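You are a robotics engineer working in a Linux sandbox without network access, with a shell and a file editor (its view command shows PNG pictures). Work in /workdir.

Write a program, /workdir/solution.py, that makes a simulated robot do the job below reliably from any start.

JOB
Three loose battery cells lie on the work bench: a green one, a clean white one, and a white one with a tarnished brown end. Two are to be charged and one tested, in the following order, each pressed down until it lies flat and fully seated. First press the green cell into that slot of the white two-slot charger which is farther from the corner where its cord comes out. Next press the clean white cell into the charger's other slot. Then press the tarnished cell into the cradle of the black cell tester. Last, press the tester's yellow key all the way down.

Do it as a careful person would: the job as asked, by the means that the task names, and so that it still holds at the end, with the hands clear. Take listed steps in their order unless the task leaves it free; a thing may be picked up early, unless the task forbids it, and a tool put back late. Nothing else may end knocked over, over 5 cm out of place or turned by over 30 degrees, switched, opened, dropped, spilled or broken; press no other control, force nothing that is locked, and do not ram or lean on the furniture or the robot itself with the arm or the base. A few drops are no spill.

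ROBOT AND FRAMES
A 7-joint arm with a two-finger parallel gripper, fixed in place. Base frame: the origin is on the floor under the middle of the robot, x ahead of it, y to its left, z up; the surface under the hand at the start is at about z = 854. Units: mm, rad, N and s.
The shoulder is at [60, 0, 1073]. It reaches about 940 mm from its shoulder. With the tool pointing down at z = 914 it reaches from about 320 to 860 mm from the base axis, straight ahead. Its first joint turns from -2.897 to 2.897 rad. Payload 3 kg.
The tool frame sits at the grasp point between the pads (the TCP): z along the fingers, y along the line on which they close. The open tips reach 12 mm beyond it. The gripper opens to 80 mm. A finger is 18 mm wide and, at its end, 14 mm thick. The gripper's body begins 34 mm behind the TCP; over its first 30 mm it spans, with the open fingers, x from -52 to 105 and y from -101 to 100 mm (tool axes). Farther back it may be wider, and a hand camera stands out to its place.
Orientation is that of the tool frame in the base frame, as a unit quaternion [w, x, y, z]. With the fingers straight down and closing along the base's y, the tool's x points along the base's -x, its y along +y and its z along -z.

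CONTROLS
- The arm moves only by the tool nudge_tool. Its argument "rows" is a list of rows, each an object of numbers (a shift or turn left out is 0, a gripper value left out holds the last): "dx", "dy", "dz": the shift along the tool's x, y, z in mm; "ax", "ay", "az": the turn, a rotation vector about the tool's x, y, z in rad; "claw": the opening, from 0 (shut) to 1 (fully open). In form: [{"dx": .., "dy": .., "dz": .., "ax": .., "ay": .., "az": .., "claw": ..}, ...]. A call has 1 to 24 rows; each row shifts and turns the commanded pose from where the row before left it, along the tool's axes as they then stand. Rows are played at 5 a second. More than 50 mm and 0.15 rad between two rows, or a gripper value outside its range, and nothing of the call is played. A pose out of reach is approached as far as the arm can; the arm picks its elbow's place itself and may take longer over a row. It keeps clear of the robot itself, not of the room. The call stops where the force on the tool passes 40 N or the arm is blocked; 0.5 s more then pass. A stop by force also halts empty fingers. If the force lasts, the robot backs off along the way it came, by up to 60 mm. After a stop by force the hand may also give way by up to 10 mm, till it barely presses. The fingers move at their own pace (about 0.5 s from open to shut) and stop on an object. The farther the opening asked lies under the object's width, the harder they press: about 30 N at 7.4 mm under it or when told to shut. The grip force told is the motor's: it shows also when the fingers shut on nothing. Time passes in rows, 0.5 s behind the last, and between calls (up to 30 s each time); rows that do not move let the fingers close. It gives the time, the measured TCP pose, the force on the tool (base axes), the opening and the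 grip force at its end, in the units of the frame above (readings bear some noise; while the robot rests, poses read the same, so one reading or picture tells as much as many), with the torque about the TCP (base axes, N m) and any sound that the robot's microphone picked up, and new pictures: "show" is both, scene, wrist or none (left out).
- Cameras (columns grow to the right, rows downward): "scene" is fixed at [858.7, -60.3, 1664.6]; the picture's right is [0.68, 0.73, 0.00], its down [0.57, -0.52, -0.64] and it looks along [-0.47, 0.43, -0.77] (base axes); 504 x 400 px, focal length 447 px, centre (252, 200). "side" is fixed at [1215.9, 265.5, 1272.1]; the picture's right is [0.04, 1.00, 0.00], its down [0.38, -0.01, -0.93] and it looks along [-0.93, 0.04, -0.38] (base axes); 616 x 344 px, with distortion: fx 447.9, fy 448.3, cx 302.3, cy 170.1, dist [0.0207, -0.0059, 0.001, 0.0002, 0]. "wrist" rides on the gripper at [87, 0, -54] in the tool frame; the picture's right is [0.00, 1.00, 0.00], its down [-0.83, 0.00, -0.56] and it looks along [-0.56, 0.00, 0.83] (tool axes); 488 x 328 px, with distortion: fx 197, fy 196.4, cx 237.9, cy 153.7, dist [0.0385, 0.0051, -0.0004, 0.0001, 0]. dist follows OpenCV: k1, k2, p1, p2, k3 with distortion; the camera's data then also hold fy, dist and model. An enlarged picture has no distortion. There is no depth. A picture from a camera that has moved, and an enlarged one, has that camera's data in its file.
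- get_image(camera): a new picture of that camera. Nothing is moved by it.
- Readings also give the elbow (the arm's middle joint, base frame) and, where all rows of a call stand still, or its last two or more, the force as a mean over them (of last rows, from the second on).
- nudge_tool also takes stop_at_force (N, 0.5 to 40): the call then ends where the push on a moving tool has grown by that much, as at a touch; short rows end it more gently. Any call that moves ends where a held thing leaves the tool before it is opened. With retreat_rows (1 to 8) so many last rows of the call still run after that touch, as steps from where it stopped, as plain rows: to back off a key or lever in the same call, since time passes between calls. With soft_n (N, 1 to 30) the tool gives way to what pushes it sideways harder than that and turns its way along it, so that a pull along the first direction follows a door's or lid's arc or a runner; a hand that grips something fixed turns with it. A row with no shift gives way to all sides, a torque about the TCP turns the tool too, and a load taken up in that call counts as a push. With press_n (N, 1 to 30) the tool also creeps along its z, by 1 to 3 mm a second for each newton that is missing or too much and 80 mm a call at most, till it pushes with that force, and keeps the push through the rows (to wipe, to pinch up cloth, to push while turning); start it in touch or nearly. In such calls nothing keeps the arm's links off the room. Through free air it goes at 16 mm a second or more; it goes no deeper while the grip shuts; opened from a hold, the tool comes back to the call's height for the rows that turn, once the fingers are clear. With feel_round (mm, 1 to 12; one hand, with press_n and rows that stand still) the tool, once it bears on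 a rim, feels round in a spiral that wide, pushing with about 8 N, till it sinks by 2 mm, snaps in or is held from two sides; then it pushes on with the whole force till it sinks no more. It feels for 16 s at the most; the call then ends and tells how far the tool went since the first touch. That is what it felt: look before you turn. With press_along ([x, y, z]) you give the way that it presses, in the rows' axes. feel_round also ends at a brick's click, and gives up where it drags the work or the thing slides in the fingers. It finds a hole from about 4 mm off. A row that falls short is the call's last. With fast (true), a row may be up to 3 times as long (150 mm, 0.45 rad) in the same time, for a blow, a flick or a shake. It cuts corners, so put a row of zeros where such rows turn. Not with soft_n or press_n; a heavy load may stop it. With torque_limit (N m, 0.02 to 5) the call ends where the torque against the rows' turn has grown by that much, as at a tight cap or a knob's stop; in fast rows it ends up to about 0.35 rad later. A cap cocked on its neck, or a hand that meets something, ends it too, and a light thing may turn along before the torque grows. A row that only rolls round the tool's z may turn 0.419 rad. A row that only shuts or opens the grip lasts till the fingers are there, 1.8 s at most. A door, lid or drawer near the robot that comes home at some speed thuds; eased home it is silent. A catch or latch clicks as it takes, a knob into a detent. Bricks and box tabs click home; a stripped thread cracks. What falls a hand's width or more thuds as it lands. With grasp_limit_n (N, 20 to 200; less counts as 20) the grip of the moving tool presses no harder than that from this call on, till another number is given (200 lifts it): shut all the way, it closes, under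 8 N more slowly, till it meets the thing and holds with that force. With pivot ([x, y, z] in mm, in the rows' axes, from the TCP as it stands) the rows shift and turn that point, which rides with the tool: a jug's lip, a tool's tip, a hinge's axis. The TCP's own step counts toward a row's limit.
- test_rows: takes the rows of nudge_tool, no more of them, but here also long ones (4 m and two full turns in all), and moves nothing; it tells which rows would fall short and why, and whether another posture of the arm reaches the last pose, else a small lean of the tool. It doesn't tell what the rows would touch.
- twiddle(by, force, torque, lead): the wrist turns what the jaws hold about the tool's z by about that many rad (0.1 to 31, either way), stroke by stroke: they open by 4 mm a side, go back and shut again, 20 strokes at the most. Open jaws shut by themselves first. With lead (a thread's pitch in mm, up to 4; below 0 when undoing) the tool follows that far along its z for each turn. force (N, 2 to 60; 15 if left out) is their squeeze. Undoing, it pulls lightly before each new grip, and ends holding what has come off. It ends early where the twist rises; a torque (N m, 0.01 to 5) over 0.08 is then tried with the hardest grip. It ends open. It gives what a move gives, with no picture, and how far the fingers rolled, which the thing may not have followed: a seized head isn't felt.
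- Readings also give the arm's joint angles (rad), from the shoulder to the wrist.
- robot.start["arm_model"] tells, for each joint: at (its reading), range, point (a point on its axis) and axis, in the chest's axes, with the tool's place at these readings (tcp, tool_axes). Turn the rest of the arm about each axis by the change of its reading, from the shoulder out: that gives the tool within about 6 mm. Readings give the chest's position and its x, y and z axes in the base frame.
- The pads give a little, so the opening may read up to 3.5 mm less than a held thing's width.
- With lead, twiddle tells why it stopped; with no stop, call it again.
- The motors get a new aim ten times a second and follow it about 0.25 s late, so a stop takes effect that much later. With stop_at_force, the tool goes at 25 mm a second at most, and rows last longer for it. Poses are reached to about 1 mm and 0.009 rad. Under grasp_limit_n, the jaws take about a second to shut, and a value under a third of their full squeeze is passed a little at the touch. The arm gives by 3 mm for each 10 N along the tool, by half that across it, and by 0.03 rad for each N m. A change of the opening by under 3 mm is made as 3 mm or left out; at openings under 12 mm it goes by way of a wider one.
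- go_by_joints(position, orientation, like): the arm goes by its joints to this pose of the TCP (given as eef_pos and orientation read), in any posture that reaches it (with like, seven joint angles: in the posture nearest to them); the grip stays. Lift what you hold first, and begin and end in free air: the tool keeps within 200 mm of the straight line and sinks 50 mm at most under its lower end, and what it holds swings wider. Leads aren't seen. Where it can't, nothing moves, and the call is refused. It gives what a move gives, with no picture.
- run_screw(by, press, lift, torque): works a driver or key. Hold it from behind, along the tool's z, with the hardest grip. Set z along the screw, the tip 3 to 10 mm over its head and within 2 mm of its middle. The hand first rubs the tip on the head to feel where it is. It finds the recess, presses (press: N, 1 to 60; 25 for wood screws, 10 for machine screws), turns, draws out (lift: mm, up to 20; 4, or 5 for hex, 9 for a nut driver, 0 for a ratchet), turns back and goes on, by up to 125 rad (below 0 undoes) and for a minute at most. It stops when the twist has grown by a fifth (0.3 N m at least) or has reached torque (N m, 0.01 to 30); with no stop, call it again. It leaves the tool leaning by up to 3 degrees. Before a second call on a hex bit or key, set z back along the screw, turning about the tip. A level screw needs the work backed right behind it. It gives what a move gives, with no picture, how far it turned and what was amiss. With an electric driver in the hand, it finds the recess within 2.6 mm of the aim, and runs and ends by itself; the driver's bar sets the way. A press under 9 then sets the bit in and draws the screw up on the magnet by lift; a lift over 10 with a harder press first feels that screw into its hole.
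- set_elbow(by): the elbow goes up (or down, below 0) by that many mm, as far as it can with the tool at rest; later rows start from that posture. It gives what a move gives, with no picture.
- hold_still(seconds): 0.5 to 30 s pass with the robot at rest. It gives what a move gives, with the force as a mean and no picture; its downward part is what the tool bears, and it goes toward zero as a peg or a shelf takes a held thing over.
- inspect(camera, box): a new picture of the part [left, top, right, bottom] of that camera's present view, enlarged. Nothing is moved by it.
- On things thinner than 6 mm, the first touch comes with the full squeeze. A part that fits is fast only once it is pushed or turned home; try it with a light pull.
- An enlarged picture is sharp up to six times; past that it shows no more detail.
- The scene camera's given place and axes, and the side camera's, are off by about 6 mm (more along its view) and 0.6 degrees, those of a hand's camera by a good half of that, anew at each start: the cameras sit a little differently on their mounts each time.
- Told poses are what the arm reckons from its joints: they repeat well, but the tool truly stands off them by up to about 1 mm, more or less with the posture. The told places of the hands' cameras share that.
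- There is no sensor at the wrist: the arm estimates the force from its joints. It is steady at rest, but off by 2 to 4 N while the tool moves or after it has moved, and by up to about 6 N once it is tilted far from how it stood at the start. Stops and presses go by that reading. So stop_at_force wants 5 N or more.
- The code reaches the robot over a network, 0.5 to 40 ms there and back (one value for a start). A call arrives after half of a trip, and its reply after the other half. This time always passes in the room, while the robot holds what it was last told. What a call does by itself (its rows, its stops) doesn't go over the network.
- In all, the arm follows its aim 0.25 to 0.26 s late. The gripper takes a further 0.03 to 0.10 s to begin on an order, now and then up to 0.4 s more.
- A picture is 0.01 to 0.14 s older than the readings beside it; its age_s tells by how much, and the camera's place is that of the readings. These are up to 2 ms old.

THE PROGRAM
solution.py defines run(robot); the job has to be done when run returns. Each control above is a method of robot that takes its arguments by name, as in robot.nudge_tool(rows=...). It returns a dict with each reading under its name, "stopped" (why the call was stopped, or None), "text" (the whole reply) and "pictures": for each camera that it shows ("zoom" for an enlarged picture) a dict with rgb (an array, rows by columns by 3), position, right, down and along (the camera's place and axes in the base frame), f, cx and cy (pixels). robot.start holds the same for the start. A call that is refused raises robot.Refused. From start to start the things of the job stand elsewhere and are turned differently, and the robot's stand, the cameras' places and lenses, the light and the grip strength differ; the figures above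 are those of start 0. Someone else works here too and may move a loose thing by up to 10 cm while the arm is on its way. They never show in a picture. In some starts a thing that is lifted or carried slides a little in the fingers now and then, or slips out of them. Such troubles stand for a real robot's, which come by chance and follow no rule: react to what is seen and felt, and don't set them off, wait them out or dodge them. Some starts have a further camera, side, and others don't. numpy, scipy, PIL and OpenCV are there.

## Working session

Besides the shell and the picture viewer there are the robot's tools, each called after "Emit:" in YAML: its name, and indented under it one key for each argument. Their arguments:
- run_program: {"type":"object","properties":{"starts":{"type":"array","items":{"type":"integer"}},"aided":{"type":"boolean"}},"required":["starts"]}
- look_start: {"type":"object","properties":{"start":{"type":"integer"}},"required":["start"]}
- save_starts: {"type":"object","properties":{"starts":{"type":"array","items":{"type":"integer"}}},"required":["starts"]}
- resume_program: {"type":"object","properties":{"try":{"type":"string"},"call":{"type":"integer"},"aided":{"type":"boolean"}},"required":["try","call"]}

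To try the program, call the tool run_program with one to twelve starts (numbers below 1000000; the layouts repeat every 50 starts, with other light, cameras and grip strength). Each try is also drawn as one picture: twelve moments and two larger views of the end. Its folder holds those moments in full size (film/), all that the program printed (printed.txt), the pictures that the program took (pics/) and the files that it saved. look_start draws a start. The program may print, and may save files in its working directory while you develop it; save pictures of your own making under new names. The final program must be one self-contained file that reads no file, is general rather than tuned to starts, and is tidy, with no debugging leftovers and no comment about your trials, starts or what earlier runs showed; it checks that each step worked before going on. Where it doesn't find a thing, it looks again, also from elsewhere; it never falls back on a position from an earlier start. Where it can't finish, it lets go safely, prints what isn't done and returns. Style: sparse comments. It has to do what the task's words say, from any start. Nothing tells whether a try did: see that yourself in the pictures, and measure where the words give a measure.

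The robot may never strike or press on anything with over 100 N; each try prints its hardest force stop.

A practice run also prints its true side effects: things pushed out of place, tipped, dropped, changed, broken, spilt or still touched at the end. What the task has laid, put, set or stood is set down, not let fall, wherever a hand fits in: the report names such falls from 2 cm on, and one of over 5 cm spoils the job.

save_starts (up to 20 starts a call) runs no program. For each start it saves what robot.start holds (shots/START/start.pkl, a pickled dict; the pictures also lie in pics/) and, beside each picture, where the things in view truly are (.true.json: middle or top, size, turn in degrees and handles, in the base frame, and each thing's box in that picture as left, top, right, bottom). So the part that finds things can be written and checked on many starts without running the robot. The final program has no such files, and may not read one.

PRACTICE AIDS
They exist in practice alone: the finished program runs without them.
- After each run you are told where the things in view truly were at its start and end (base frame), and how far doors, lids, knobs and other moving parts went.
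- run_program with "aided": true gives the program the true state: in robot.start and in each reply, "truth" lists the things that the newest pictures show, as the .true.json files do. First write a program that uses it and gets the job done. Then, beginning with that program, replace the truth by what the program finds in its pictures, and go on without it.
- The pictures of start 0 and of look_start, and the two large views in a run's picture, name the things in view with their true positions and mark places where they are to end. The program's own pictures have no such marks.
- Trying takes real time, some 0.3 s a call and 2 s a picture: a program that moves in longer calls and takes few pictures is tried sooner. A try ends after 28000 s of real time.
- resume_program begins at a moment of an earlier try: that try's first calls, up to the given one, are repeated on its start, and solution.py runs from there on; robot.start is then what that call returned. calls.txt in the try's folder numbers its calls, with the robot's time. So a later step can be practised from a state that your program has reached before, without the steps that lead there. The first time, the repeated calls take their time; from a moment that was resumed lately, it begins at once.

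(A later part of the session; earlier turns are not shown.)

```bash
cd /workdir && cat dev/ctl.py
```

```text
# ---------------------------------------------------------------- arm

class Setback(Exception):
    """A step did not work out; it may be tried again."""


def tool_axes(yaw, lean=0.0):
    """Fingers down, the hand camera facing along yaw; lean tips the camera further down."""
    return (Rotation.from_euler("z", yaw) * Rotation.from_euler("y", np.pi + lean)).as_matrix()


def bearing(point):
    return np.arctan2(point[1] - SHOULDER[1], point[0] - SHOULDER[0])


def wrist_turn(yaw, point):
    """The yaw against the arm's plane, counted so that it never crosses the wrist's stop."""
    return wrap(yaw - bearing(point) - np.pi / 4) + np.pi / 4


def wrist_allows(yaw, point):
    return -1.95 < wrist_turn(yaw, point) < 3.4


def stretch(target, yaw, lean):
    """How far the wrist would be from the shoulder."""
    corner = target - WRIST_TO_TCP * tool_axes(yaw, lean)[:, 2]
    return np.hypot(flat_distance(corner, SHOULDER) - WRIST_OFFSET, corner[2] - SHOULDER[2])


class Arm:
    def __init__(self, robot):
        self.robot = robot
        self.state = robot.start
        self.mount = np.zeros(6)
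        self.lens = robot.start["pictures"]["wrist"]
        self.lens_axes = {k: self.axes.T @ self.lens[k] for k in ("right", "down", "along")}

    @property
    def position(self):
        return np.array(self.state["eef_pos"], float)

    @property
    def axes(self):
        return Rotation.from_quat(np.roll(self.state["orientation"], -1)).as_matrix()

    @property
    def yaw(self):
        return np.arctan2(-self.axes[0, 1], self.axes[1, 1])

    @property
    def force(self):
        return np.array(self.state["wrist_force"], float)

    @property
    def holding(self):
        return self.state["grip_width"] > 6 and self.state["finger_force"] > 5

    def play(self, rows, **options):
        for first in range(0, len(rows), 24):
            self.state = self.robot.nudge_tool(rows=rows[first:first + 24], **options)
            if self.state["stopped"] or "out of reach" in self.state["text"]:
                raise Setback(self.state["stopped"] or "a pose was out of reach")

    def rows_to(self, target, yaw, lean=0.0, pace=40.0, turn_pace=0.135, height_at=None):
        """A straight move that starts and ends gently; height_at(place) may set its heights."""
        start, axes = self.position, self.axes
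        first = self.yaw
        turn = wrap(bearing(target) - bearing(start)) + wrist_turn(yaw, target) - wrist_turn(first, start)
        tilt = Rotation.from_matrix(tool_axes(first).T @ axes).as_rotvec()
        tipping = np.array([0.0, lean, 0.0]) - tilt
        length = max(np.linalg.norm(target - start) / pace,
                     np.hypot(turn, np.linalg.norm(tipping)) / turn_pace)
        shares = np.r_[0.5, np.ones(int(length)), 0.5, 0.2] if length > 0.1 else np.ones(1)
        rows, place = [], start
        for t in np.cumsum(shares) / shares.sum():
            next_place = start + t * (target - start)
            if height_at is not None:
                next_place[2] = height_at(next_place)
            next_axes = tool_axes(first + t * turn) @ Rotation.from_rotvec(tilt + t * tipping).as_matrix()
            change = np.r_[axes.T @ (next_place - place),
                           Rotation.from_matrix(axes.T @ next_axes).as_rotvec()]
            rows.append(dict(zip(("dx", "dy", "dz", "ax", "ay", "az"), change.tolist())))
            place, axes = next_place, next_axes
        return rows

    def reaches(self, target, yaw, lean=0.0):
        if not wrist_allows(yaw, target):
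            return False
        reply = self.robot.test_rows(rows=self.rows_to(target, yaw, lean, 120.0, 0.4))
        return "every row is in reach" in reply["text"]

    def move(self, target, yaw=None, lean=0.0, opening=None, **path):
        rows = self.rows_to(target, self.yaw if yaw is None else yaw, lean, **path)
        if opening is not None:
            rows[0]["claw"] = opening / FULL_OPENING
        self.play(rows)

    def settle(self, target, yaw, **options):
        """Move, then take up what the joints' friction left over."""
        self.move(target, yaw, **options)
        for tolerance in (0.5, 0.8, 1.1):
            if flat_distance(target, self.position) > tolerance:
                self.move(self.position + 0.7 * (target - self.position), yaw)

    def shift(self, offset, rows=1):
        step = self.axes.T @ offset / rows
        self.play([dict(zip(("dx", "dy", "dz"), step.tolist()))] * rows)

    def rise(self, z):
        gap = z - self.position[2]
        if gap > 2:
            self.shift(gap * UP, int(gap / 20) + 1)

    def clear_mast(self):
        """An arm that lies behind the mast on the robot's stand has to fold up to pass it."""
        def station(angle, radius, z, turn=0.0):
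            return at_height(SHOULDER + radius * heading(angle), z), angle + turn

        front = station(1.2, 430, 1150)
        if abs(wrap(bearing(self.position) - MAST_BEARING)) > 0.8 or self.reaches(*front):
            return
        for pose in (station(MAST_BEARING, 520, 1150, -1.2), station(3.2, 480, 1200),
                     station(3.2, 110, 1280), station(2.4, 110, 1280), station(1.4, 110, 1280), front):
            if self.reaches(*pose):
                self.move(*pose)

    def approach(self, z):
        """Straight down to a height, or to anything in the way."""
        rows = self.rows_to(at_height(self.position, z), self.yaw)
        self.state = self.robot.nudge_tool(rows=rows, stop_at_force=7)

    def grip(self, opening):
        self.play([{"claw": opening / FULL_OPENING}, {"dz": 0.0}])

    def push(self, strides, lift):
        """Step down as far as strides(height, force, last advance) says, till it says 0.

        Side loads are steered out on the way. Backs off by lift and returns the height reached.
        """
        start, bias = self.position, self.force
        pushed, height = np.zeros(3), np.inf
        try:
            for _ in range(30):
                force = self.force - bias
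                advance, height = height - self.position[2], self.position[2]
                step = np.clip(0.6 * (start - self.position + 0.2 * force), -1, 1)
                step[2] = -strides(height, force[2], advance)
                if step[2] == 0 or self.force[2] > 33:
                    break
                self.shift(step, 2)
                pushed += step
            self.shift(self.position - start - pushed + lift * UP, 3)
        except Setback:
            if "force" not in (self.state["stopped"] or ""):
                raise
        return min(height, self.position[2])

    def touch(self, expected):
        """Sink till something bears the tool, then lift just clear, so that the fingers can move."""
        def strides(height, force, advance):
            if force > (4 if advance < 0.4 else 8) or height < expected - 8:
                return 0
            return 1.5 if force > 3 or advance < 0.4 else np.clip(height - expected, 1.5, 4)

        height = self.push(strides, 0.5)
        for lift in (0.3, 0.3, 0.3, 0.5, 0.5):
            if self.position[2] < height + 0.45:
                self.shift(lift * UP)
        return height

    def press(self, bottom, home=True):
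        """Press down to a height; with home, on till the tool stands firm there."""
        def strides(height, force, advance):
            arrived = height < bottom + 0.6
            if force > 32 or arrived and (not home or force > (15 if advance < 0.4 else 25)):
                return 0
            return np.clip(min((32 - force) / 3, height - bottom + 3 * home), 1, 4)

        return self.push(strides, 4 * home)

    def camera(self):
        pose = {k: self.axes @ v for k, v in self.lens_axes.items()}
        return View({**self.lens, **pose, "position": self.position + self.axes @ HAND_CAMERA},
                    self.mount)

    def look(self, point=None, radius=None):
        """The hand camera's whole view, or the surroundings of a point enlarged."""
        self.state = self.robot.hold_still(seconds=0.5)
        if point is None:
            return View(self.robot.get_image(camera="wrist")["pictures"]["wrist"], self.mount)
        ring = point + radius * np.array([heading(a) for a in np.arange(12) * np.pi / 6])
        size = np.array(self.lens["rgb"].shape[1::-1])
        pixels = np.clip(self.camera().project(ring), 0, size)
        half = size / 2 * max((np.ptp(pixels, axis=0) / size).max(), 1 / 6)
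        middle = np.clip((pixels.min(0) + pixels.max(0)) / 2, half, size - half)
        box = np.r_[middle - half, middle + half].astype(int).tolist()
        return View(self.robot.inspect(camera="wrist", box=box)["pictures"]["zoom"], self.mount)

    def look_at_held(self):
        view = self.look(self.position + self.axes @ (HALF_LENGTH, 0, TIP - RADIUS), 22)
        if not self.holding:
            raise Setback("the cell slipped out")
        return end_pattern(view, self.position, self.axes)


# ---------------------------------------------------------------- the job

@dataclass
class Grip:
    """Where the fingers take a cell, in the cell's frame."""
    u: float
    v: float
    lengthwise: bool
    opening: float

    @property
    def central(self):
        return self.u == 0 and not self.lengthwise

    def on(self, cell):
        return cell.frame.moved(self.u, self.v, turn=self.lengthwise * np.pi / 2)


GRIPS = ([Grip(0, 0, False, 21)] + [Grip(u, 0, False, 18.5) for u in (0, -10, 10, -19, 19)]
         + [Grip(0, v, True, 58) for v in (0, -5, 5)])


class Job:
    def __init__(self, robot):
        self.robot, self.arm = robot, Arm(robot)
        self.devices = self.charger, self.tester = make_charger(), make_tester()
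        self.bench = NOMINAL_BENCH  # as the hand camera sees it
        self.site = None  # the charger's frame, as first measured
        self.touches = []
        self.last_seen = {}
        self.handled = set()
        self.in_hand = None
        self.failed_grips = []
        self.jammed = False

    @property
    def ground(self):
        """The tool's height with the finger tips on the bench."""
        return min(self.touches, default=self.bench + TIP)

    # -------- looking

    def hover(self, point, distance, yaws=None, lean=0.3, slant=0.0):
        """Bring the hand camera over a point, or slant radians short of it."""
        def target(yaw):
            return (point + distance * (np.cos(slant) * UP - np.sin(slant) * heading(yaw))
                    - tool_axes(yaw, lean) @ HAND_CAMERA)

        arm = self.arm
        if yaws is None:
            yaws = [arm.yaw] + [bearing(point) + turn for turn in (0.8, 1.6, 0.0, 2.3, 3.0)]
        if self.site is not None:  # tall things stand behind the devices
            yaws.sort(key=lambda yaw: max(self.site.local(target(yaw))[1], 85))
        arm.rise(self.ground + 60)
        for yaw in yaws:
            if stretch(target(yaw), yaw, lean) < EASY_STRETCH and arm.reaches(target(yaw), yaw, lean):
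                arm.move(target(yaw), yaw, lean, FULL_OPENING)
                return True
        return False

    def fixed_views(self, fresh=False):
        if not fresh:
            yield View(self.robot.start["pictures"]["scene"])
        for name in ("scene", "side"):
            if name in self.robot.start["pictures"]:
                yield View(self.robot.get_image(camera=name)["pictures"][name])

    def device_leads(self, device):
        if device.frame is not None:
            yield device.frame.at(v=35)
        centre = at_height(SHOULDER, self.bench + device.height)
        for view in self.fixed_views():
            score, frame = spot_device(view, device, centre, 900, 4.0)
            if score > 0.52:
                yield frame.at(v=35)
        first = bearing(self.robot.start["eef_pos"])
        for angle in sorted(axis(1.5, 0.5), key=lambda angle: abs(angle - first))[:5]:
            yield centre + 600 * heading(angle)

    def find_device(self, device):
        """The first time, a match counts only if the labels in its slot bear it out."""
        for lead in self.device_leads(device):
            if not self.hover(lead, 260, lean=0.15, slant=0.2):
                continue
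            score, frame = spot_device(self.arm.look(), device, lead, 180, 2.0)
            if score < 0.55:
                continue
            if device.frame is None:
                self.hover(frame.origin, 200, lean=0.15, slant=0.1)
                frame = measure_slot(self.arm.look(frame.origin, 50), frame)
            if frame is not None:
                device.frame, device.located = frame, True
                return
        raise Setback(f"the {device.name} was not found")

    def calibrate(self):
        """Learn the hand camera's mounting and the bench's height from views round the charger."""
        self.arm.clear_mast()
        self.find_device(self.charger)
        frame, sightings = self.charger.frame, []
        middle = frame.at(v=25)
        for turn, distance, lean, slant in ((0.2, 150, 0, 0.25), (0.2, 170, 0.4, 0),
                                            (1.57, 230, 0, 0.35), (1.57, 150, -0.3, 0.6),
                                            (2.9, 170, 0.4, 0), (2.9, 150, 0, 0.25)):
            yaws = [frame.yaw + turn + extra for extra in (0, -0.3, 0.3, 0.6)]
            if not self.hover(middle, distance, yaws, lean, slant):
                continue
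            view = self.arm.look(middle, 55)
            for v in self.charger.slots:
                for end, point in zip((-1, 1), find_labels(view, frame.moved(v=v), 16) or ()):
                    sightings.append((view.picture, (end * LABEL_OFFSET, v), view.project(point)))
        if len(sightings) < 14:
            raise Setback("too few of the charger's marks were seen")
        mount, frame, error = fit_mount(sightings, frame)
        if error > 0.5:
            raise Setback("the views of the charger disagree")
        self.arm.mount, self.charger.frame, self.site = mount, frame, frame
        self.bench = frame.origin[2] - self.charger.height

    def in_work_area(self, point):
        """Within reach, beside the devices or in front of them."""
        u, v = self.site.local(point)
        return -380 < u < 520 and -420 < v < 150 and 250 < flat_distance(point, (0, 0)) < 880

    def cell_leads(self, kind):
        if kind in self.last_seen:
            yield self.last_seen[kind]
        centre = at_height(self.site.at(60, -130), self.bench + RADIUS)
        for view in self.fixed_views(fresh=kind in self.last_seen):
            places = [frame.origin for _, frame in spot_cells(view, centre, 550, CUES[kind])]
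            for place in list(filter(self.in_work_area, places))[:3]:
                if all(flat_distance(place, seen) > 30 for seen in self.last_seen.values()):
                    yield place
        grid = [self.site.at(u, v) for u in range(-300, 500, 170) for v in (-280, -130, 20)]
        yield from sorted(filter(self.in_work_area, grid),
                          key=lambda place: flat_distance(place, self.arm.position))

    def search_bench(self, kind, lead):
        if not self.hover(lead, 240):
            return None
        spots = [rough for rough in spot_closely(self.arm.look(), lead, 220, CUES[kind])
                 if self.in_work_area(rough.origin)
                 and all(device.distance(rough.origin) > 3 for device in self.devices)]
        for rough in sorted(spots[:4], key=lambda frame: flat_distance(frame.origin, lead)):
            if (flat_distance(self.arm.camera().position, rough.origin) < 20
                    or self.hover(rough.origin, 200)):
                cell = measure_cell(self.arm.look(rough.origin, 56), rough)
                if cell is not None:
                    self.last_seen[cell.kind] = cell.frame.origin
                    if cell.kind == kind:
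                        return cell
        return None

    def search_device(self, kind, device):
        """A cell that has fallen onto a device, or sticks in its slot."""
        if not device.located:
            self.find_device(device)
        taken = [device.frame.moved(v=v) for v in device.filled]
        free = [device.frame.moved(v=v) for v in device.slots if v not in device.filled]
        middle, cue = device.frame.at(5, 38, RADIUS + 4), CUES[kind]
        self.hover(middle, 200)
        view = self.arm.look(middle, 100)
        spots = [rough for rough in spot_closely(view, middle, 80, cue, on_device=True)
                 if device.distance(rough.origin) < 3
                 and all(flat_distance(rough.origin, slot.origin) > 12 for slot in taken)]
        covered = [slot.moved(-SLEEVE_OFFSET, h=RADIUS + 4) for slot in free
                   if find_labels(view, slot) is None]
        for rough in spots + covered:
            self.hover(rough.origin, 200)
            sleeve = fit_sleeve(self.arm.look(rough.origin, 45), rough, cue)
            if sleeve is not None:
                return Cell(kind, sleeve, device.raised_parts(), device)
        return Cell(kind, spots[0], device.raised_parts(), device) if spots else None

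    def find_cell(self, kind):
        visited = []
        for lead in self.cell_leads(kind):
            if any(flat_distance(lead, place) < 50 for place in visited):
                continue
            visited.append(lead)
            cell = self.search_bench(kind, at_height(lead, self.bench + RADIUS))
            for device in self.devices:
                if cell is None and kind in self.handled and device.distance(lead) < 50:
                    cell = self.search_device(kind, device)
            if cell is not None:
                return cell
        raise Setback(f"the {kind} cell was not found")

    # -------- handling

    def choose_grip(self, cell, slot):
        """The grip with the most room for the fingers, and the tool's yaw for it."""
        def cost(grip):
            frame = grip.on(cell)
            u, v = frame.local(cell.clutter)
            in_the_way = (abs(u) < 11) & (abs(abs(v) - grip.opening / 2 - 9.5) < 9.5)
            failures = sum(tried is grip and flat_distance(place, frame.origin) < 8
                           for tried, place in self.failed_grips)
            return in_the_way.sum() + 25 * (not grip.central) + GRIPS.index(grip) + 200 * failures

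        def effort(flip):
            here = wrist_turn(frame.yaw + flip, frame.origin)
            there = wrist_turn(slot.yaw + flip, slot.origin)
            return abs(here - there) + abs(here - 0.5) - 10 * wrist_allows(slot.yaw + flip, slot.origin)

        for grip in sorted(GRIPS, key=cost):
            frame = grip.on(cell)
            for flip in sorted((0.0, np.pi), key=effort):
                if self.arm.reaches(frame.at(h=TIP - RADIUS), frame.yaw + flip):
                    return grip, flip
        raise Setback(f"the {cell.kind} cell is out of reach")

    def pick(self, cell, grip, flip):
        arm, frame = self.arm, grip.on(cell).moved(turn=flip)
        floor, uneven = (self.ground + cell.support.height, 11) if cell.support else (self.ground, 3)
        arm.move(at_height(frame.origin, floor + 60), frame.yaw)
        if cell.support is None and not lies_still(arm.look(), cell):
            raise Setback(f"the {cell.kind} cell has moved")
        self.failed_grips.append((grip, frame.origin))
        if cell.support:
            cell.support.located = False
        arm.settle(at_height(frame.origin, floor + 38), frame.yaw, opening=grip.opening)
        arm.approach(floor + 4)
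        height = arm.touch(floor)
        if height > floor + uneven:
            raise Setback(f"the fingers did not get down beside the {cell.kind} cell")
        arm.grip(0)
        if abs(arm.state["grip_width"] + 1 - 2 * (HALF_LENGTH if grip.lengthwise else RADIUS)) > 2.5:
            arm.grip(grip.opening)
            raise Setback(f"the {cell.kind} cell was missed")
        self.failed_grips.pop()
        self.handled.add(cell.kind)
        self.in_hand, self.jammed = cell.kind, False
        if cell.support is None:
            self.touches.append(height)

    def carry(self, target, yaw):
        """Low over the bench, and just high enough over the devices."""
        def height_at(place):
            distance = min(device.distance(place) for device in self.devices)
            return self.ground + np.interp(distance, (10, 40), (56, 42))

        self.arm.move(at_height(self.arm.position, height_at(self.arm.position)), pace=20)
        self.arm.move(at_height(target, height_at(target)), yaw, pace=24, height_at=height_at)

    def lay_down(self):
        """Set the held cell on a free part of the bench in front of the devices."""
        arm = self.arm
        area = self.site.moved(80, -150, -self.charger.height)
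        clutter = find_clutter(next(self.fixed_views(fresh=True)), area.origin, 360, 2.0)

        def merit(place):
            room = np.linalg.norm(clutter - place, axis=1).min(initial=70)
            return room - 0.05 * flat_distance(place, arm.position)

        place = max((area.at(u, v) for u in axis(200, 20) for v in axis(60, 20)), key=merit)
        self.carry(place, bearing(place) + np.pi / 2)
        arm.approach(self.ground + 10)
        arm.touch(self.ground)
        arm.grip(arm.state["grip_width"] + 6)

    def wedge(self, device, v, flip):
        """Push the held cell between the slot's contacts, short of the rails, and let go."""
        arm, floor = self.arm, self.ground + device.height
        gripped = arm.look_at_held()
        slot = device.frame.moved(v=v)
        self.carry(slot.moved(turn=flip).at(36), slot.yaw + flip)
        view = arm.look(slot.origin, 46)
        slot = measure_slot(view, slot)
        if slot is None or find_labels(view, slot.moved(v=-SLOT_PITCH), 2.0):
            device.located = False
            raise Setback(f"the {device.name}'s slot is not where it was")
        device.frame, yaw = slot.moved(v=-v), slot.yaw + flip
        aim = slot.origin - OUTWARD_GIVE * heading(bearing(slot.origin))
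        arm.settle(at_height(aim, floor + CONTACT_HEIGHT + 9), yaw, pace=20)
        carried = arm.look_at_held()
        if not -3 < measure_slide(gripped, carried) < 5.5:
            raise Setback("the cell has slid too far in the fingers")
        arm.move(at_height(aim, floor + CONTACT_HEIGHT), yaw, pace=5)
        arm.press(floor + THROAT_HEIGHT, home=False)
        if abs(measure_slide(carried, arm.look_at_held())) > 1.4:
            raise Setback("the cell does not enter level")
        if arm.press(floor + RAIL_HEIGHT + 2, home=False) > floor + THROAT_HEIGHT + 2:
            raise Setback("the cell did not go between the contacts")
        arm.grip(2 * RADIUS + 5)

    def seat(self, device, place, yaw):
        """Press the cell home with shut fingers; their height then tells whether it is."""
        arm, seated = self.arm, self.ground + device.height + 2 * RADIUS
        arm.rise(seated + 16)
        arm.settle(at_height(place, seated + 14), yaw, pace=15)
        arm.grip(0)
        proud = arm.press(seated) - seated
        if not -2.5 < proud < 1.1:
            device.located, self.jammed = False, proud > 4
            raise Setback("the cell did not go home")

    def load(self, kind, device, v):
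        arm = self.arm
        if not device.located:
            self.find_device(device)
        cell = self.find_cell(kind)
        slot = device.frame.moved(v=v)
        if cell.support is device and lies_in(cell.frame, slot) and not self.jammed:
            place, yaw = cell.frame.origin + SLEEVE_OFFSET * heading(slot.yaw), self.yaw_along(slot)
            arm.move(at_height(place, self.ground + 70), yaw, opening=0)
        else:
            grip, flip = self.choose_grip(cell, slot)
            self.pick(cell, grip, flip)
            if cell.support or not grip.central or not wrist_allows(slot.yaw + flip, slot.origin):
                raise Setback(f"the {kind} cell has to be laid down for a better grip")
            self.wedge(device, v, flip)
            slot, place, yaw = device.frame.moved(v=v), arm.position, arm.yaw
        self.seat(device, place, yaw)
        self.hover(slot.origin, 160, lean=0.15, slant=0.1)
        if find_labels(arm.look(slot.origin, 50), slot):
            raise Setback(f"the {kind} cell does not cover its slot")
        self.in_hand = None
        device.filled += (v,)

    def yaw_along(self, frame):
        return min((frame.yaw, frame.yaw + np.pi),
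                   key=lambda yaw: abs(wrap(yaw - self.arm.yaw)) - 10 * wrist_allows(yaw, frame.origin))

    def press_key(self):
        arm, tester = self.arm, self.tester
        if not tester.located:
            self.find_device(tester)
        key = tester.frame.at(*KEY)
        self.hover(key, 160, lean=0.15, slant=0.1)
        key = measure_key(arm.look(key, 40), key)
        if key is None:
            tester.located = False
            raise Setback("the key is not where it was")
        yaw, top = self.yaw_along(Frame(key, tester.frame.yaw)), self.ground + tester.height + KEY[2]
        arm.move(at_height(key, top + 30), yaw, opening=0)
        arm.move(at_height(key, top + 4), yaw, pace=12)
        if not KEY_TRAVEL - 0.9 < top - arm.press(top - KEY_TRAVEL) < KEY_TRAVEL + 2:
            raise Setback("the key did not come to its stop")

    # -------- setbacks

    def recover(self):
        try:
            if self.arm.holding:
                self.lay_down()
        finally:
            if self.in_hand is not None:
                self.last_seen[self.in_hand] = self.arm.position
        self.in_hand = None

    def attempt(self, step):
        for _ in range(TRIES):
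            try:
                self.recover()
                step()
                return True
            except (Setback, self.robot.Refused) as setback:
                print(f"Setback: {setback}")
        return False


def run(robot):
    job = Job(robot)
    charger, tester = job.devices
    steps = (("find the charger", job.calibrate),
             ("find the tester", lambda: job.find_device(tester)),
             ("seat the green cell", lambda: job.load("green", charger, charger.slots[0])),
             ("seat the clean white cell", lambda: job.load("white", charger, charger.slots[1])),
             ("seat the tarnished cell", lambda: job.load("tarnished", tester, tester.slots[0])),
             ("press the tester's key", job.press_key))
    for done, (_, step) in enumerate(steps):
        if not job.attempt(step):
            print("Not done: " + ", ".join(name for name, _ in steps[done:]))
            break
    job.attempt(lambda: job.arm.rise(job.ground + 170))
```

```bash
cd /workdir && grep -n "touch" runs/025_start398105/log.txt | cut -c1-220; echo; grep -l "passed its limit" runs/*/log.txt | wc -l; grep -H "passed its limit" runs/01[2-9]*/log.txt runs/02*/log.txt | sed -E 's/^(runs\/[^/]*)\/log.txt:([0-9]+) ([^ ]+) .*limit at ([0-9]+) N.*/\1 \2 \3 \4/' | sort -k4 -n | tail -40; ls runs | wc -l
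```

```text
55:53 load/pick/touch/push/shift 48.7 [472.1, 230.4, 855.4] [0.2, 0.5, 0.4] 20.9 0.0 cell [ 0.1 -0.4  6.4] t0 
56:54 load/pick/touch/push/shift 49.6 [472.1, 230.3, 854.0] [-0.4, 1.1, 0.9] 20.9 0.0 cell [ 0.1 -0.3  5. ] t0 
57:55 load/pick/touch/push/shift 50.5 [472.1, 230.3, 853.9] [-0.9, 0.8, 3.6] 20.9 0.1 cell [ 0.1 -0.3  4.9] t0 
58:56 load/pick/touch/push/shift 51.4 [472.1, 230.3, 853.9] [-2.7, -0.3, 9.2] 20.9 0.1 cell [ 0.1 -0.3  4.9] t0 
59:57 load/pick/touch/push/shift 52.6 [471.9, 230.5, 854.9] [-0.5, 1.0, 0.7] 20.9 0.0 cell [-0.2 -0.5  5.9] t0 
126:121 load/pick/touch/push/shift 111.5 [397.1, 113.4, 854.3] [-0.3, 0.9, 0.9] 21.1 0.1 cell [ 0.2 -0.4  5.3] t0 !! ['stopped in row 2: the force on the tool passed its limit at 72 N (the readings are from after the sto
127:122 load/pick/touch/shift 112.2 [397.2, 113.4, 854.1] [-0.5, 0.8, 0.7] 21.1 0.0 cell [ 0.3 -0.4  5.1] t0 
128:123 load/pick/touch/shift 113.0 [397.3, 113.4, 854.1] [-0.6, 0.8, 0.7] 21.1 0.1 cell [ 0.4 -0.4  5.1] t0 
129:124 load/pick/touch/shift 113.7 [396.9, 113.5, 855.2] [-0.3, 0.8, 0.2] 21.1 0.0 cell [-0.  -0.5  6.2] t0 
187:181 load/pick/touch/push/shift 170.1 [455.1, -193.9, 854.0] [0.4, 0.4, 1.3] 21.1 0.1 cell [ 0.  -0.9  5. ] t0 
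188:182 load/pick/touch/push/shift 171.1 [455.1, -193.9, 853.9] [0.4, 0.7, 3.9] 21.1 0.5 cell [ 0.  -0.9  4.9] t0 
189:183 load/pick/touch/push/shift 172.0 [455.2, -193.9, 853.8] [-1.0, 1.3, 8.9] 21.1 0.8 cell [ 0.  -0.8  4.8] t0 
190:184 load/pick/touch/push/shift 173.1 [455.0, -193.8, 853.9] [0.2, 0.9, 2.0] 21.1 0.4 cell [ 0.1 -1.   4.9] t0 
191:185 load/pick/touch/shift 173.8 [455.1, -193.9, 853.9] [0.5, 0.5, 1.7] 21.1 0.1 cell [ 0.  -0.9  4.9] t0 
192:186 load/pick/touch/shift 174.6 [455.0, -193.8, 855.3] [0.2, 0.9, 0.1] 21.1 0.2 cell [ 0.1 -1.   6.3] t0 

9
runs/012_start21/log.txt:Setback: stopped in row 1: the force on the tool passed its limit at 40 N (the readings are from after the stop); the commanded pose is now the measured one
runs/013_start20534/log.txt:Setback: stopped in row 1: the force on the tool passed its limit at 80 N (the readings are from after the stop); the commanded pose is now the measured one
runs/024_start442671/log.txt:Setback: stopped in row 2: the force on the tool passed its limit at 40 N (the readings are from after the stop); the commanded pose is now the measured one
runs/012_start21 87 load/pick/grip 40
runs/012_start26 111 load/pick/touch/push/shift 40
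runs/024_start442671 147 load/seat/press/push/shift 40
runs/025_start398105 220 load/seat/press/push/shift 40
runs/025_start398105 121 load/pick/touch/push/shift 72
runs/013_start20534 117 load/pick/grip 80
64
```

```bash
cd /workdir && cat dev/vis.py
```

```text
"""Seat three battery cells in a charger and a tester, then press the tester's key."""
from dataclasses import dataclass

import cv2
import numpy as np
from scipy.optimize import least_squares
from scipy.spatial.transform import Rotation
from scipy.stats import theilslopes

UP = np.array([0.0, 0.0, 1.0])
SHOULDER = np.array([60.0, 0.0, 1073.0])
MAST_BEARING = 2.5
WRIST_TO_TCP = 207.0
WRIST_OFFSET = 88.0
EASY_STRETCH = 705.0
HAND_CAMERA = np.array([87.0, 0.0, -54.0])
NOMINAL_BENCH = 854.0
TIP = 12.4
FULL_OPENING = 80.0
OUTWARD_GIVE = 0.8

RADIUS = 7.0
HALF_LENGTH = 25.0
SLEEVE = 41.4
SLEEVE_OFFSET = 4.7
RAIL_HEIGHT = 6.0
CONTACT_HEIGHT = 18.0
THROAT_HEIGHT = 11.5
LABEL_OFFSET = 16.0
SLOT_PITCH = 50.0
KEY = (33.0, 60.0, 13.0)
KEY_RADIUS = 9.0
KEY_TRAVEL = 5.0

END_STEP = 0.125
TRIES = 10


def heading(yaw):
    return np.array([np.cos(yaw), np.sin(yaw), 0.0])


def wrap(angle):
    return (angle + np.pi) % (2 * np.pi) - np.pi


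def flat_distance(a, b):
    return float(np.hypot(a[0] - b[0], a[1] - b[1]))


def at_height(point, z):
    return np.array([point[0], point[1], z])


@dataclass
class Frame:
    """A level frame; for cells and slots, u runs towards the plus end."""
    origin: np.ndarray
    yaw: float = 0.0

    def at(self, u=0.0, v=0.0, h=0.0):
        outer = np.multiply.outer
        return (self.origin + outer(u, heading(self.yaw))
                + outer(v, heading(self.yaw + np.pi / 2)) + outer(h, UP))

    def local(self, point):
        offset = point - self.origin
        return offset @ heading(self.yaw), offset @ heading(self.yaw + np.pi / 2)

    def moved(self, u=0.0, v=0.0, h=0.0, turn=0.0):
        return Frame(self.at(u, v, h), self.yaw + turn)


@dataclass
class Device:
    """Measures are taken from the middle of the first slot's floor."""
    name: str
    height: float
    outline: tuple
    shade: int
    slots: tuple
    discs: tuple
    key: tuple = None
    frame: Frame = None
    located: bool = False
    filled: tuple = ()

    def distance(self, point):
        u, v = self.frame.local(point)
        u0, v0, u1, v1 = self.outline
        return np.hypot(u - np.clip(u, u0, u1), v - np.clip(v, v0, v1))

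    def raised_parts(self):
        """Points that fingers should keep off; those of the key lie densest."""
        parts = [(end * (HALF_LENGTH + 3), v, 4, 8, 1) for v in self.slots for end in (-1, 1)]
        parts += [(0, v, HALF_LENGTH, RADIUS, 1) for v in self.filled]
        if self.key:
            parts.append((*self.key[:2], KEY_RADIUS + 3, KEY_RADIUS + 3, 0.3))
        grids = [self.frame.at(*np.meshgrid(u + axis(half_u, step), v + axis(half_v, step)))
                 for u, v, half_u, half_v, step in parts]
        return np.concatenate([grid.reshape(-1, 3) for grid in grids])


def make_charger():
    """The cord leaves the corner at (-40, 95), so the first slot is the one farther from it."""
    slots = (0.0, SLOT_PITCH)
    lamps = tuple((47, slot + v, 4.5, (80, 70, 70)) for slot in slots for v in (-7, 7, 19))
    return Device("charger", 26.0, (-40, -25, 60, 95), 225, slots, lamps)


def make_tester():
    discs = ((-13, 62, 31, (235, 235, 235)), (KEY[0], KEY[1], KEY_RADIUS, (235, 205, 90)))
    return Device("tester", 22.0, (-50, -25, 50, 105), 75, (0.0,), discs, KEY)


# ---------------------------------------------------------------- pictures

class View:
    """A picture with its camera; mount corrects the camera's place and axes."""

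    def __init__(self, picture, mount=None):
        self.picture = picture
        self.rgb = np.asarray(picture["rgb"], np.float32)
        self.position = np.array(picture["position"], float)
        self.axes = np.column_stack([picture[k] for k in ("right", "down", "along")])
        if mount is not None:
            self.position = self.position + self.axes @ mount[:3]
            self.axes = self.axes @ Rotation.from_rotvec(mount[3:]).as_matrix()

    def project(self, points):
        local = (points - self.position) @ self.axes
        depth = np.maximum(local[..., 2], 1e-3)
        x, y = np.clip(local[..., 0] / depth, -3, 3), np.clip(local[..., 1] / depth, -3, 3)
        lens = self.picture
        if lens.get("dist") is not None:
            k1, k2, p1, p2, k3 = lens["dist"]
            r = x * x + y * y
            gain = 1 + r * (k1 + r * (k2 + r * k3))
            x, y = (x * gain + 2 * p1 * x * y + p2 * (r + 2 * x * x),
                    y * gain + p1 * (r + 2 * y * y) + 2 * p2 * x * y)
        return np.stack([lens["cx"] + lens["f"] * x,
                         lens["cy"] + (lens.get("fy") or lens["f"]) * y], -1)

    def sample(self, points, blur=0.0):
        """Colours at a 2-D array of points, and which of them are in the picture."""
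        pixels = (self.project(points) - 0.5).astype(np.float32)
        rgb = cv2.GaussianBlur(self.rgb, (0, 0), blur) if blur > 0.5 else self.rgb
        colours = cv2.remap(rgb, pixels, None, cv2.INTER_LINEAR, borderMode=cv2.BORDER_REPLICATE)
        return colours, ((pixels >= 0) & (pixels < rgb.shape[1::-1])).all(-1)


class Plan:
    """A picture laid onto a frame's plane: columns run along u, rows along v."""

    def __init__(self, view, frame, half_u, half_v, step):
        self.frame, self.step = frame, step
        self.us, self.vs = axis(half_u, step), axis(half_v, step)
        self.points = frame.at(*np.meshgrid(self.us, self.vs))
        pixels = step * view.picture["f"] / np.linalg.norm(frame.origin - view.position)
        self.rgb, self.seen = view.sample(self.points, 0.4 * pixels)

    def colour(self, u0, u1, v0, v1):
        rows, columns = (self.vs >= v0) & (self.vs <= v1), (self.us >= u0) & (self.us <= u1)
        return np.median(self.rgb[np.ix_(rows, columns)], (0, 1))


def axis(half, step):
    count = round(half / step)
    return np.arange(-count, count + 1) * step


def warmth(rgb):
    return (rgb[..., 0] - rgb[..., 2]) / (rgb[..., 0] + rgb[..., 2] + 30)


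def greenness(rgb):
    return np.log((rgb[..., 1] + 20) / (np.maximum(rgb[..., 0], rgb[..., 2]) + 20))


def whiteness(rgb):
    return np.log(rgb.min(-1) + 20)


CUES = {"green": greenness, "white": whiteness, "tarnished": whiteness}


def correlate(image, template):
    return cv2.matchTemplate(np.float32(image), np.float32(template), cv2.TM_CCOEFF_NORMED)


def vertex(values, i):
    """Index of the peak at i, between the samples."""
    if 0 < i < len(values) - 1:
        bend = values[i - 1] - 2 * values[i] + values[i + 1]
        if bend < 0:
            return i + (values[i - 1] - values[i + 1]) / (2 * bend)
    return float(i)


def peak(scores, step):
    """The best score and its (u, v) from the middle of the array."""
    row, column = np.unravel_index(np.argmax(scores), scores.shape)
    return (float(scores[row, column]),
            (vertex(scores[row], column) - (scores.shape[1] - 1) / 2) * step,
            (vertex(scores[:, column], row) - (scores.shape[0] - 1) / 2) * step)


# ---------------------------------------------------------------- charger and tester

def draw_device(device, yaw, step):
    u0, v0, u1, v1 = device.outline
    x, y = np.meshgrid(axis(84, step), axis(84, step))
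    u = (u0 + u1) / 2 + x * np.cos(yaw) + y * np.sin(yaw)
    v = (v0 + v1) / 2 - x * np.sin(yaw) + y * np.cos(yaw)
    image = np.full(u.shape + (3,), (170, 135, 105), np.float32)
    image[(u > u0) & (u < u1) & (v > v0) & (v < v1)] = device.shade
    for disc_u, disc_v, radius, colour in device.discs:
        image[np.hypot(u - disc_u, v - disc_v) < radius] = colour
    for slot in device.slots:
        for end, colour in ((1, (205, 80, 80)), (-1, (70, 70, 70))):
            image[(abs(u - end * LABEL_OFFSET) < 6) & (abs(v - slot) < 6)] = colour
    return cv2.GaussianBlur(image, (0, 0), 0.8)


def spot_device(view, device, centre, reach, step):
    """Score and rough frame of the best match for the device round centre."""
    plan = Plan(view, Frame(centre), reach + 84, reach + 84, step)
    if not plan.seen.any():
        return 0.0, Frame(centre)
    plan.rgb[~plan.seen] = np.median(plan.rgb[plan.seen], 0)
    grain = np.random.default_rng(0).normal(0, 3, plan.rgb.shape)  # keeps blank areas from matching
    cues = ((0.5, lambda rgb: rgb[..., 1]), (0.3, warmth), (0.2, greenness))
    images = [cue(plan.rgb + grain) for _, cue in cues]
    matches = []
    for yaw in np.radians(np.arange(0, 360, 6)):
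        template = draw_device(device, yaw, step)
        scores = sum(weight * correlate(image, cue(template))
                     for image, (weight, cue) in zip(images, cues))
        matches.append(peak(scores, step) + (yaw,))
    score, x, y, yaw = max(matches)
    u0, v0, u1, v1 = device.outline
    return score, Frame(plan.frame.at(x, y), yaw).moved(-(u0 + u1) / 2, -(v0 + v1) / 2)


def draw_label(end, step):
    u, v = np.meshgrid(axis(5.4, step), axis(5.4, step))

    def bar(half_u, half_v, middle=0.0):
        return (np.clip((half_u - abs(u)) / step + 0.5, 0, 1)
                * np.clip((half_v - abs(v - middle)) / step + 0.5, 0, 1))

    sign = np.maximum(bar(4, 1, 0.6), bar(1, 4, 0.6)) if end > 0 else bar(3.7, 1.9, 2.9)
    return cv2.GaussianBlur(sign, (0, 0), 0.3 / step)


def find_labels(view, slot, reach=12.0):
    """Middles of the minus and plus labels of an empty slot, or None."""
    step, found = 0.2, []
    for end in (-1, 1):
        plan = Plan(view, slot.moved(end * LABEL_OFFSET), reach + 5.4, reach + 5.4, step)
        score, u, v = peak(correlate(plan.rgb[..., 1], draw_label(end, step)), step)
        if score < 0.65:
            return None
        found.append(plan.frame.at(u, v))
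    return found if abs(flat_distance(*found) - 2 * LABEL_OFFSET) < 4 else None


def measure_slot(view, slot):
    for reach in (12.0, 2.0):
        labels = find_labels(view, slot, reach)
        if labels is None:
            return None
        minus, plus = labels
        slot = Frame((minus + plus) / 2, np.arctan2(*(plus - minus)[1::-1]))
    return slot


def measure_key(view, expected):
    """The middle of the yellow key's top near the expected place, or None."""
    step = 0.5
    plan = Plan(view, Frame(expected), 28, 28, step)
    yellowness = np.log((plan.rgb[..., :2].min(-1) + 20) / (plan.rgb[..., 2] + 20))
    disc = np.hypot(*np.meshgrid(axis(13, step), axis(13, step))) < KEY_RADIUS
    score, u, v = peak(correlate(yellowness, disc), step)
    return plan.frame.at(u, v) if score > 0.7 else None


def fit_mount(sightings, frame):
    """The hand camera's mounting error and a device's frame, from (picture, (u, v), pixel)."""
    def errors(x):
        fitted, misses = Frame(x[6:9], x[9]), [x[:3] / 4.0, x[3:6] / 0.006]
        for picture, place, pixel in sightings:
            view, point = View(picture, x[:6]), fitted.at(*place)
            mm_per_pixel = np.linalg.norm(point - view.position) / picture["f"]
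            misses.append((view.project(point) - pixel) * mm_per_pixel / 0.3)
        return np.concatenate(misses)

    fit = least_squares(errors, np.r_[np.zeros(6), frame.origin, frame.yaw], loss="soft_l1",
                        f_scale=2.0, x_scale=[1, 1, 1, 0.01, 0.01, 0.01, 1, 1, 1, 0.01])
    return fit.x[:6], Frame(fit.x[6:9], fit.x[9]), 0.3 * float(np.median(abs(fit.fun[6:])))


# ---------------------------------------------------------------- cells

def spot_cells(view, centre, reach, cue, by_outline=False):
    """(score, frame) of cell-sized bars that stand out on all four sides, best first.

    by_outline compares a bar with its own shaded rim, for white cells on or beside white things.
    """
    step, patch, aside, ahead = (0.8, (7, 2), 7.6, 24) if by_outline else (2.0, (10, 6), 16, 38)
    plan = Plan(view, Frame(centre), reach + 40, reach + 40, step)
    image = np.float32(cue(plan.rgb))
    size = image.shape[::-1]
    middle = ((size[0] - 1) / 2, (size[1] - 1) / 2)
    best, best_yaw = np.zeros_like(image), np.zeros_like(image)
    for degrees in range(0, 180, 5 if by_outline else 10):
        turn = cv2.getRotationMatrix2D(middle, degrees, 1)
        patches = cv2.blur(cv2.warpAffine(image, turn, size, borderMode=cv2.BORDER_REPLICATE),
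                           [round(side / step) | 1 for side in patch])

        def around(places):
            return [np.roll(patches, (round(v / step), round(u / step)), (0, 1)) for u, v in places]

        inside = np.min(around((u, v) for u in (-14, 0, 14) for v in (-2, 2)), 0)
        beside = np.max(around((u, v) for u in (-14, 0, 14) for v in (-aside, aside)), 0)
        beyond = np.max(around(((-ahead, 0), (ahead, 0))), 0) - 0.1 * by_outline
        scores = cv2.warpAffine(inside - np.maximum(beside, beyond), turn, size,
                                flags=cv2.INTER_LINEAR | cv2.WARP_INVERSE_MAP)
        best_yaw[scores > best] = np.radians(degrees)
        best = np.maximum(best, scores)
    u, v = np.meshgrid(plan.us, plan.vs)
    best[~plan.seen | (np.hypot(u, v) > reach)] = 0
    found = []
    while best.max() > 0.06 and len(found) < 30:
        i = np.unravel_index(np.argmax(best), best.shape)
        found.append((float(best[i]), Frame(plan.points[i], float(best_yaw[i]))))
        best[np.hypot(u - u[i], v - v[i]) < 18] = 0
    return found


def spot_closely(view, centre, reach, cue, on_device=False):
    """Rough frames of the likely cells in a hand camera's picture."""
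    frames = []
    if cue is greenness or not on_device:
        frames = [frame for score, frame in spot_cells(view, centre, reach, cue) if score > 0.13]
    for score, frame in spot_cells(view, centre, reach, cue, by_outline=True):
        if score > 0.15 and all(flat_distance(frame.origin, f.origin) > 12 for f in frames):
            frames.append(frame)
    return frames


@dataclass
class Cell:
    kind: str
    frame: Frame
    clutter: np.ndarray
    support: Device = None


def straighten(view, frame, cue, reach):
    """The frame shifted and turned onto the middle line between a sleeve's long edges."""
    step, stations = 0.2, np.arange(-12.0, 12.1, 3.0)
    plan = Plan(view, frame, 14, RADIUS + reach + 1, step)
    slope = np.gradient(cv2.GaussianBlur(cue(plan.rgb), (0, 0), 5, sigmaY=1.5), axis=0)
    spread = np.ones((7, 1), np.uint8)
    width = round(2 * RADIUS / step)
    pairs = np.minimum(cv2.dilate(slope, spread)[:-width], cv2.dilate(-slope, spread)[width:])
    middles = []
    for column in np.searchsorted(plan.us, stations):
        row = int(np.argmax(pairs[4:-4, column])) + 4
        edges = []
        for sign, near in ((1, row), (-1, row + width)):
            profile = sign * slope[:, column]
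            edges.append(vertex(profile, near - 4 + int(np.argmax(profile[near - 4:near + 5]))))
        middles.append(plan.vs[0] + step * np.mean(edges))
    line = theilslopes(middles, stations, method="joint")
    scatter = np.median(abs(line.intercept + line.slope * stations - middles))
    return frame.moved(v=line.intercept, turn=np.arctan(line.slope)), scatter


def centre_on_sleeve(view, frame, cue):
    """Uses the sleeve's flanks, where even a bright cap mirrors the bench."""
    step = 0.2
    plan = Plan(view, frame, SLEEVE / 2 + 14, 5.6, step)
    profile = cv2.GaussianBlur(cue(plan.rgb), (0, 0), 3)[abs(plan.vs) > 4.1].mean(0)
    slope, length = np.gradient(profile), round((SLEEVE - 1) / step)
    pairs = np.sqrt(np.maximum(slope[:-length], 0) * np.maximum(-slope[length:], 0))
    return frame.moved(plan.us[0] + step * (vertex(pairs, int(np.argmax(pairs))) + length / 2))


def cap_evidence(view, sleeve):
    """How plainly a cap's end and its bright nub show beyond the sleeve's end at +u."""
    plan = Plan(view, sleeve.moved(SLEEVE / 2), 13, 8, 0.2)
    light = cv2.GaussianBlur(whiteness(plan.rgb), (0, 0), 1)
    middle = light[abs(plan.vs) < 1.3].mean(0)
    flanks = np.max([light[abs(plan.vs - side) < 0.7].mean(0) for side in (-3.8, 3.8)], 0)
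    nub = middle - np.maximum(flanks, np.roll(middle, -7))
    rim = flanks - np.roll(flanks, -8)
    return nub[abs(plan.us - 8.7) < 1.6].max() + min(rim[abs(plan.us - 6.6) < 1.3].max(), 0.2)


def find_clutter(view, centre, reach, step):
    """Points round centre that do not show bare bench; the gaps between its planks count as bare."""
    plan = Plan(view, Frame(centre), reach, reach, step)
    tint = warmth(plan.rgb)
    wood = np.percentile(tint, 65)
    odd = (abs(tint - wood) > 0.03 + 0.5 * abs(wood)) | (greenness(plan.rgb) > 0.1) | ~plan.seen
    speck = np.ones((round(5 / step) | 1,) * 2, np.uint8)
    return plan.points[cv2.morphologyEx(np.uint8(odd), cv2.MORPH_OPEN, speck) > 0]


def fit_sleeve(view, frame, cue):
    """The middle of the sleeve near a rough frame, or None if no straight sleeve is there."""
    for reach in (5, 2):
        frame, scatter = straighten(view, frame, cue, reach)
        frame = centre_on_sleeve(view, frame, cue)
    return frame if scatter < 0.3 else None


def measure_cell(view, rough):
    """The cell on the bench near a rough frame, in a close picture from above, or None."""
    green = greenness(Plan(view, rough, 10, 3, 1).colour(-10, 10, -3, 3)) > 0.15
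    frame = fit_sleeve(view, rough, greenness if green else whiteness)
    if frame is None:
        return None
    ahead, behind = cap_evidence(view, frame), cap_evidence(view, frame.moved(turn=np.pi))
    if max(ahead, behind) < 0.25 or abs(ahead - behind) < 0.12:
        return None
    frame = frame.moved(turn=0.0 if ahead > behind else np.pi).moved(SLEEVE_OFFSET)
    plan = Plan(view, frame, HALF_LENGTH, 3, 0.5)
    sleeve, cap = warmth(plan.colour(-20, 10, -3, 3)), warmth(plan.colour(18, 22, -2.5, 2.5))
    if not green and abs(sleeve) > 0.13:
        return None
    kind = "green" if green else "tarnished" if cap - sleeve > 0.045 else "white"
    return Cell(kind, frame, find_clutter(view, frame.origin, 50, 1.0))


def lies_still(view, cell):
    """Whether a picture taken along the cell shows it where it was measured."""
    cue, sleeve = CUES[cell.kind], cell.frame.moved(-SLEEVE_OFFSET)
    line, _ = straighten(view, sleeve, cue, 5)
    return (bool(spot_closely(view, sleeve.origin, 10, cue))
            and flat_distance(line.origin, sleeve.origin) < 2.5 and abs(line.yaw - sleeve.yaw) < 0.1)


def lies_in(sleeve, slot):
    u, v = slot.local(sleeve.origin)
    return abs(u + SLEEVE_OFFSET) < 6 and abs(v) < 7 and abs(np.sin(sleeve.yaw - slot.yaw)) < 0.2


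def end_pattern(view, position, axes):
    """The crosswise edges on the plane of a held cell's near end; rows run along the fingers."""
    y, z = np.meshgrid(axis(8.25, END_STEP), axis(18.5, END_STEP) + TIP - RADIUS - 1)
    rgb, _ = view.sample(position + np.dstack([np.full_like(y, HALF_LENGTH), y, z]) @ axes.T)
    light = cv2.GaussianBlur(np.log(rgb + 20), (0, 0), 1.6)
    slope_z, slope_y = np.gradient(light, END_STEP, axis=(0, 1))
    edges = ((slope_y + 1j * slope_z) ** 2).mean(-1)  # squaring drops the sign of the contrast
    edges /= abs(edges) + 0.01
    return cv2.GaussianBlur(np.dstack([np.minimum(edges.real, 0), edges.imag]), (0, 0), 1.6)


def measure_slide(before, after):
    """How far the held cell's near end has moved towards the finger tips."""
    reach = round(9 / END_STEP)
    return peak(correlate(after, before[reach:-reach, 6:-6]), END_STEP)[2]
```

```bash
cd /workdir && cat dev/build.py; cat dev/sum.py; ls dev; ls runs/025_start398105
```

```text
import sys,json
plans=eval(sys.argv[1]) if len(sys.argv)>1 else {}
P={}
for s,f in plans.items():
    t=[t for t in json.load(open(f'/workdir/shots/{s%50}/pics/000_scene.true.json'))['things'] if t['name']=='front charger bay'][0]
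    P[tuple(round(x) for x in t['top'][:2])]=f
open('/workdir/solution.py','w').write(''.join(open('/workdir/dev/'+n).read() for n in('vis.py','ctl.py','wrap.py'))+'PLANS = %r\n'%P)
import re,glob,sys,numpy as np
for d in sorted(glob.glob('/workdir/runs/%s_*'%sys.argv[1]),key=lambda d:int(re.findall(r'start(\d+)',d)[0])):
    L=open(d+'/log.txt').read().split('\n'); out=[];cur=None
    for l in L+['0 x 0 [0,0,0] [0,0,0]']:
        m=re.match(r'\d+ (\S+) \S+ (\[.*?\]) (\[.*?\])',l)
        if not m: continue
        tag,p,f=m[1],eval(m[2]),eval(m[3])
        if '/push/' in tag:
            if cur is None: cur=[tag,[],l]
            cur[1].append((p[2],f[2]));last=l
        elif cur: out.append((cur[0],min(z for z,_ in cur[1]),max(f for _,f in cur[1]),cur[2],last));cur=None
    s='';t=0
    for tag,z,f,first,last in out:
        if 'touch' in tag: t=z; s+=' |%.1f(%d)'%(z,f)
        else:
            if 'wedge' in tag and 'h' not in s.split('|')[-1]: s+=' h'+','.join(re.search(r'cell \[(.*?)\]',first)[1].split()[::2])
            s+=' %.1f(%d)'%(z-t,f)
            m=re.search(r' c\[(.*?)\]',last)
            if 'seat' in tag and m: s+='v'+m[1].split()[1]
    print(d.split('_start')[-1],s,'\n     slides',[round(float(l.split()[-1]),1) for l in L if '> measure_slide' in l],[l for l in L if l.startswith('END')])
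    for l in L:
        if l.startswith(('Setback','Not done','INJ')): print('    ',l[:90])
M.pkl
a.png
base.py
build.py
chk.py
collect.py
ctl.py
ctl_v1.py
ctl_v2.py
exp.py
geo.py
grip_old.py
lift.py
m0.png
m12.png
m24.png
mont.py
pm.py
st.py
st2.py
stands.py
sum.py
t1.py
t2.py
t3.py
t4.py
t5.py
t6.py
t7.py
t8.py
t9.py
trk.py
vis.py
vis_v1.py
vis_v2.py
wrap.py
zm.py
calls.txt
d.pkl
film
film.png
log.txt
pics
printed.txt
solution.py
```

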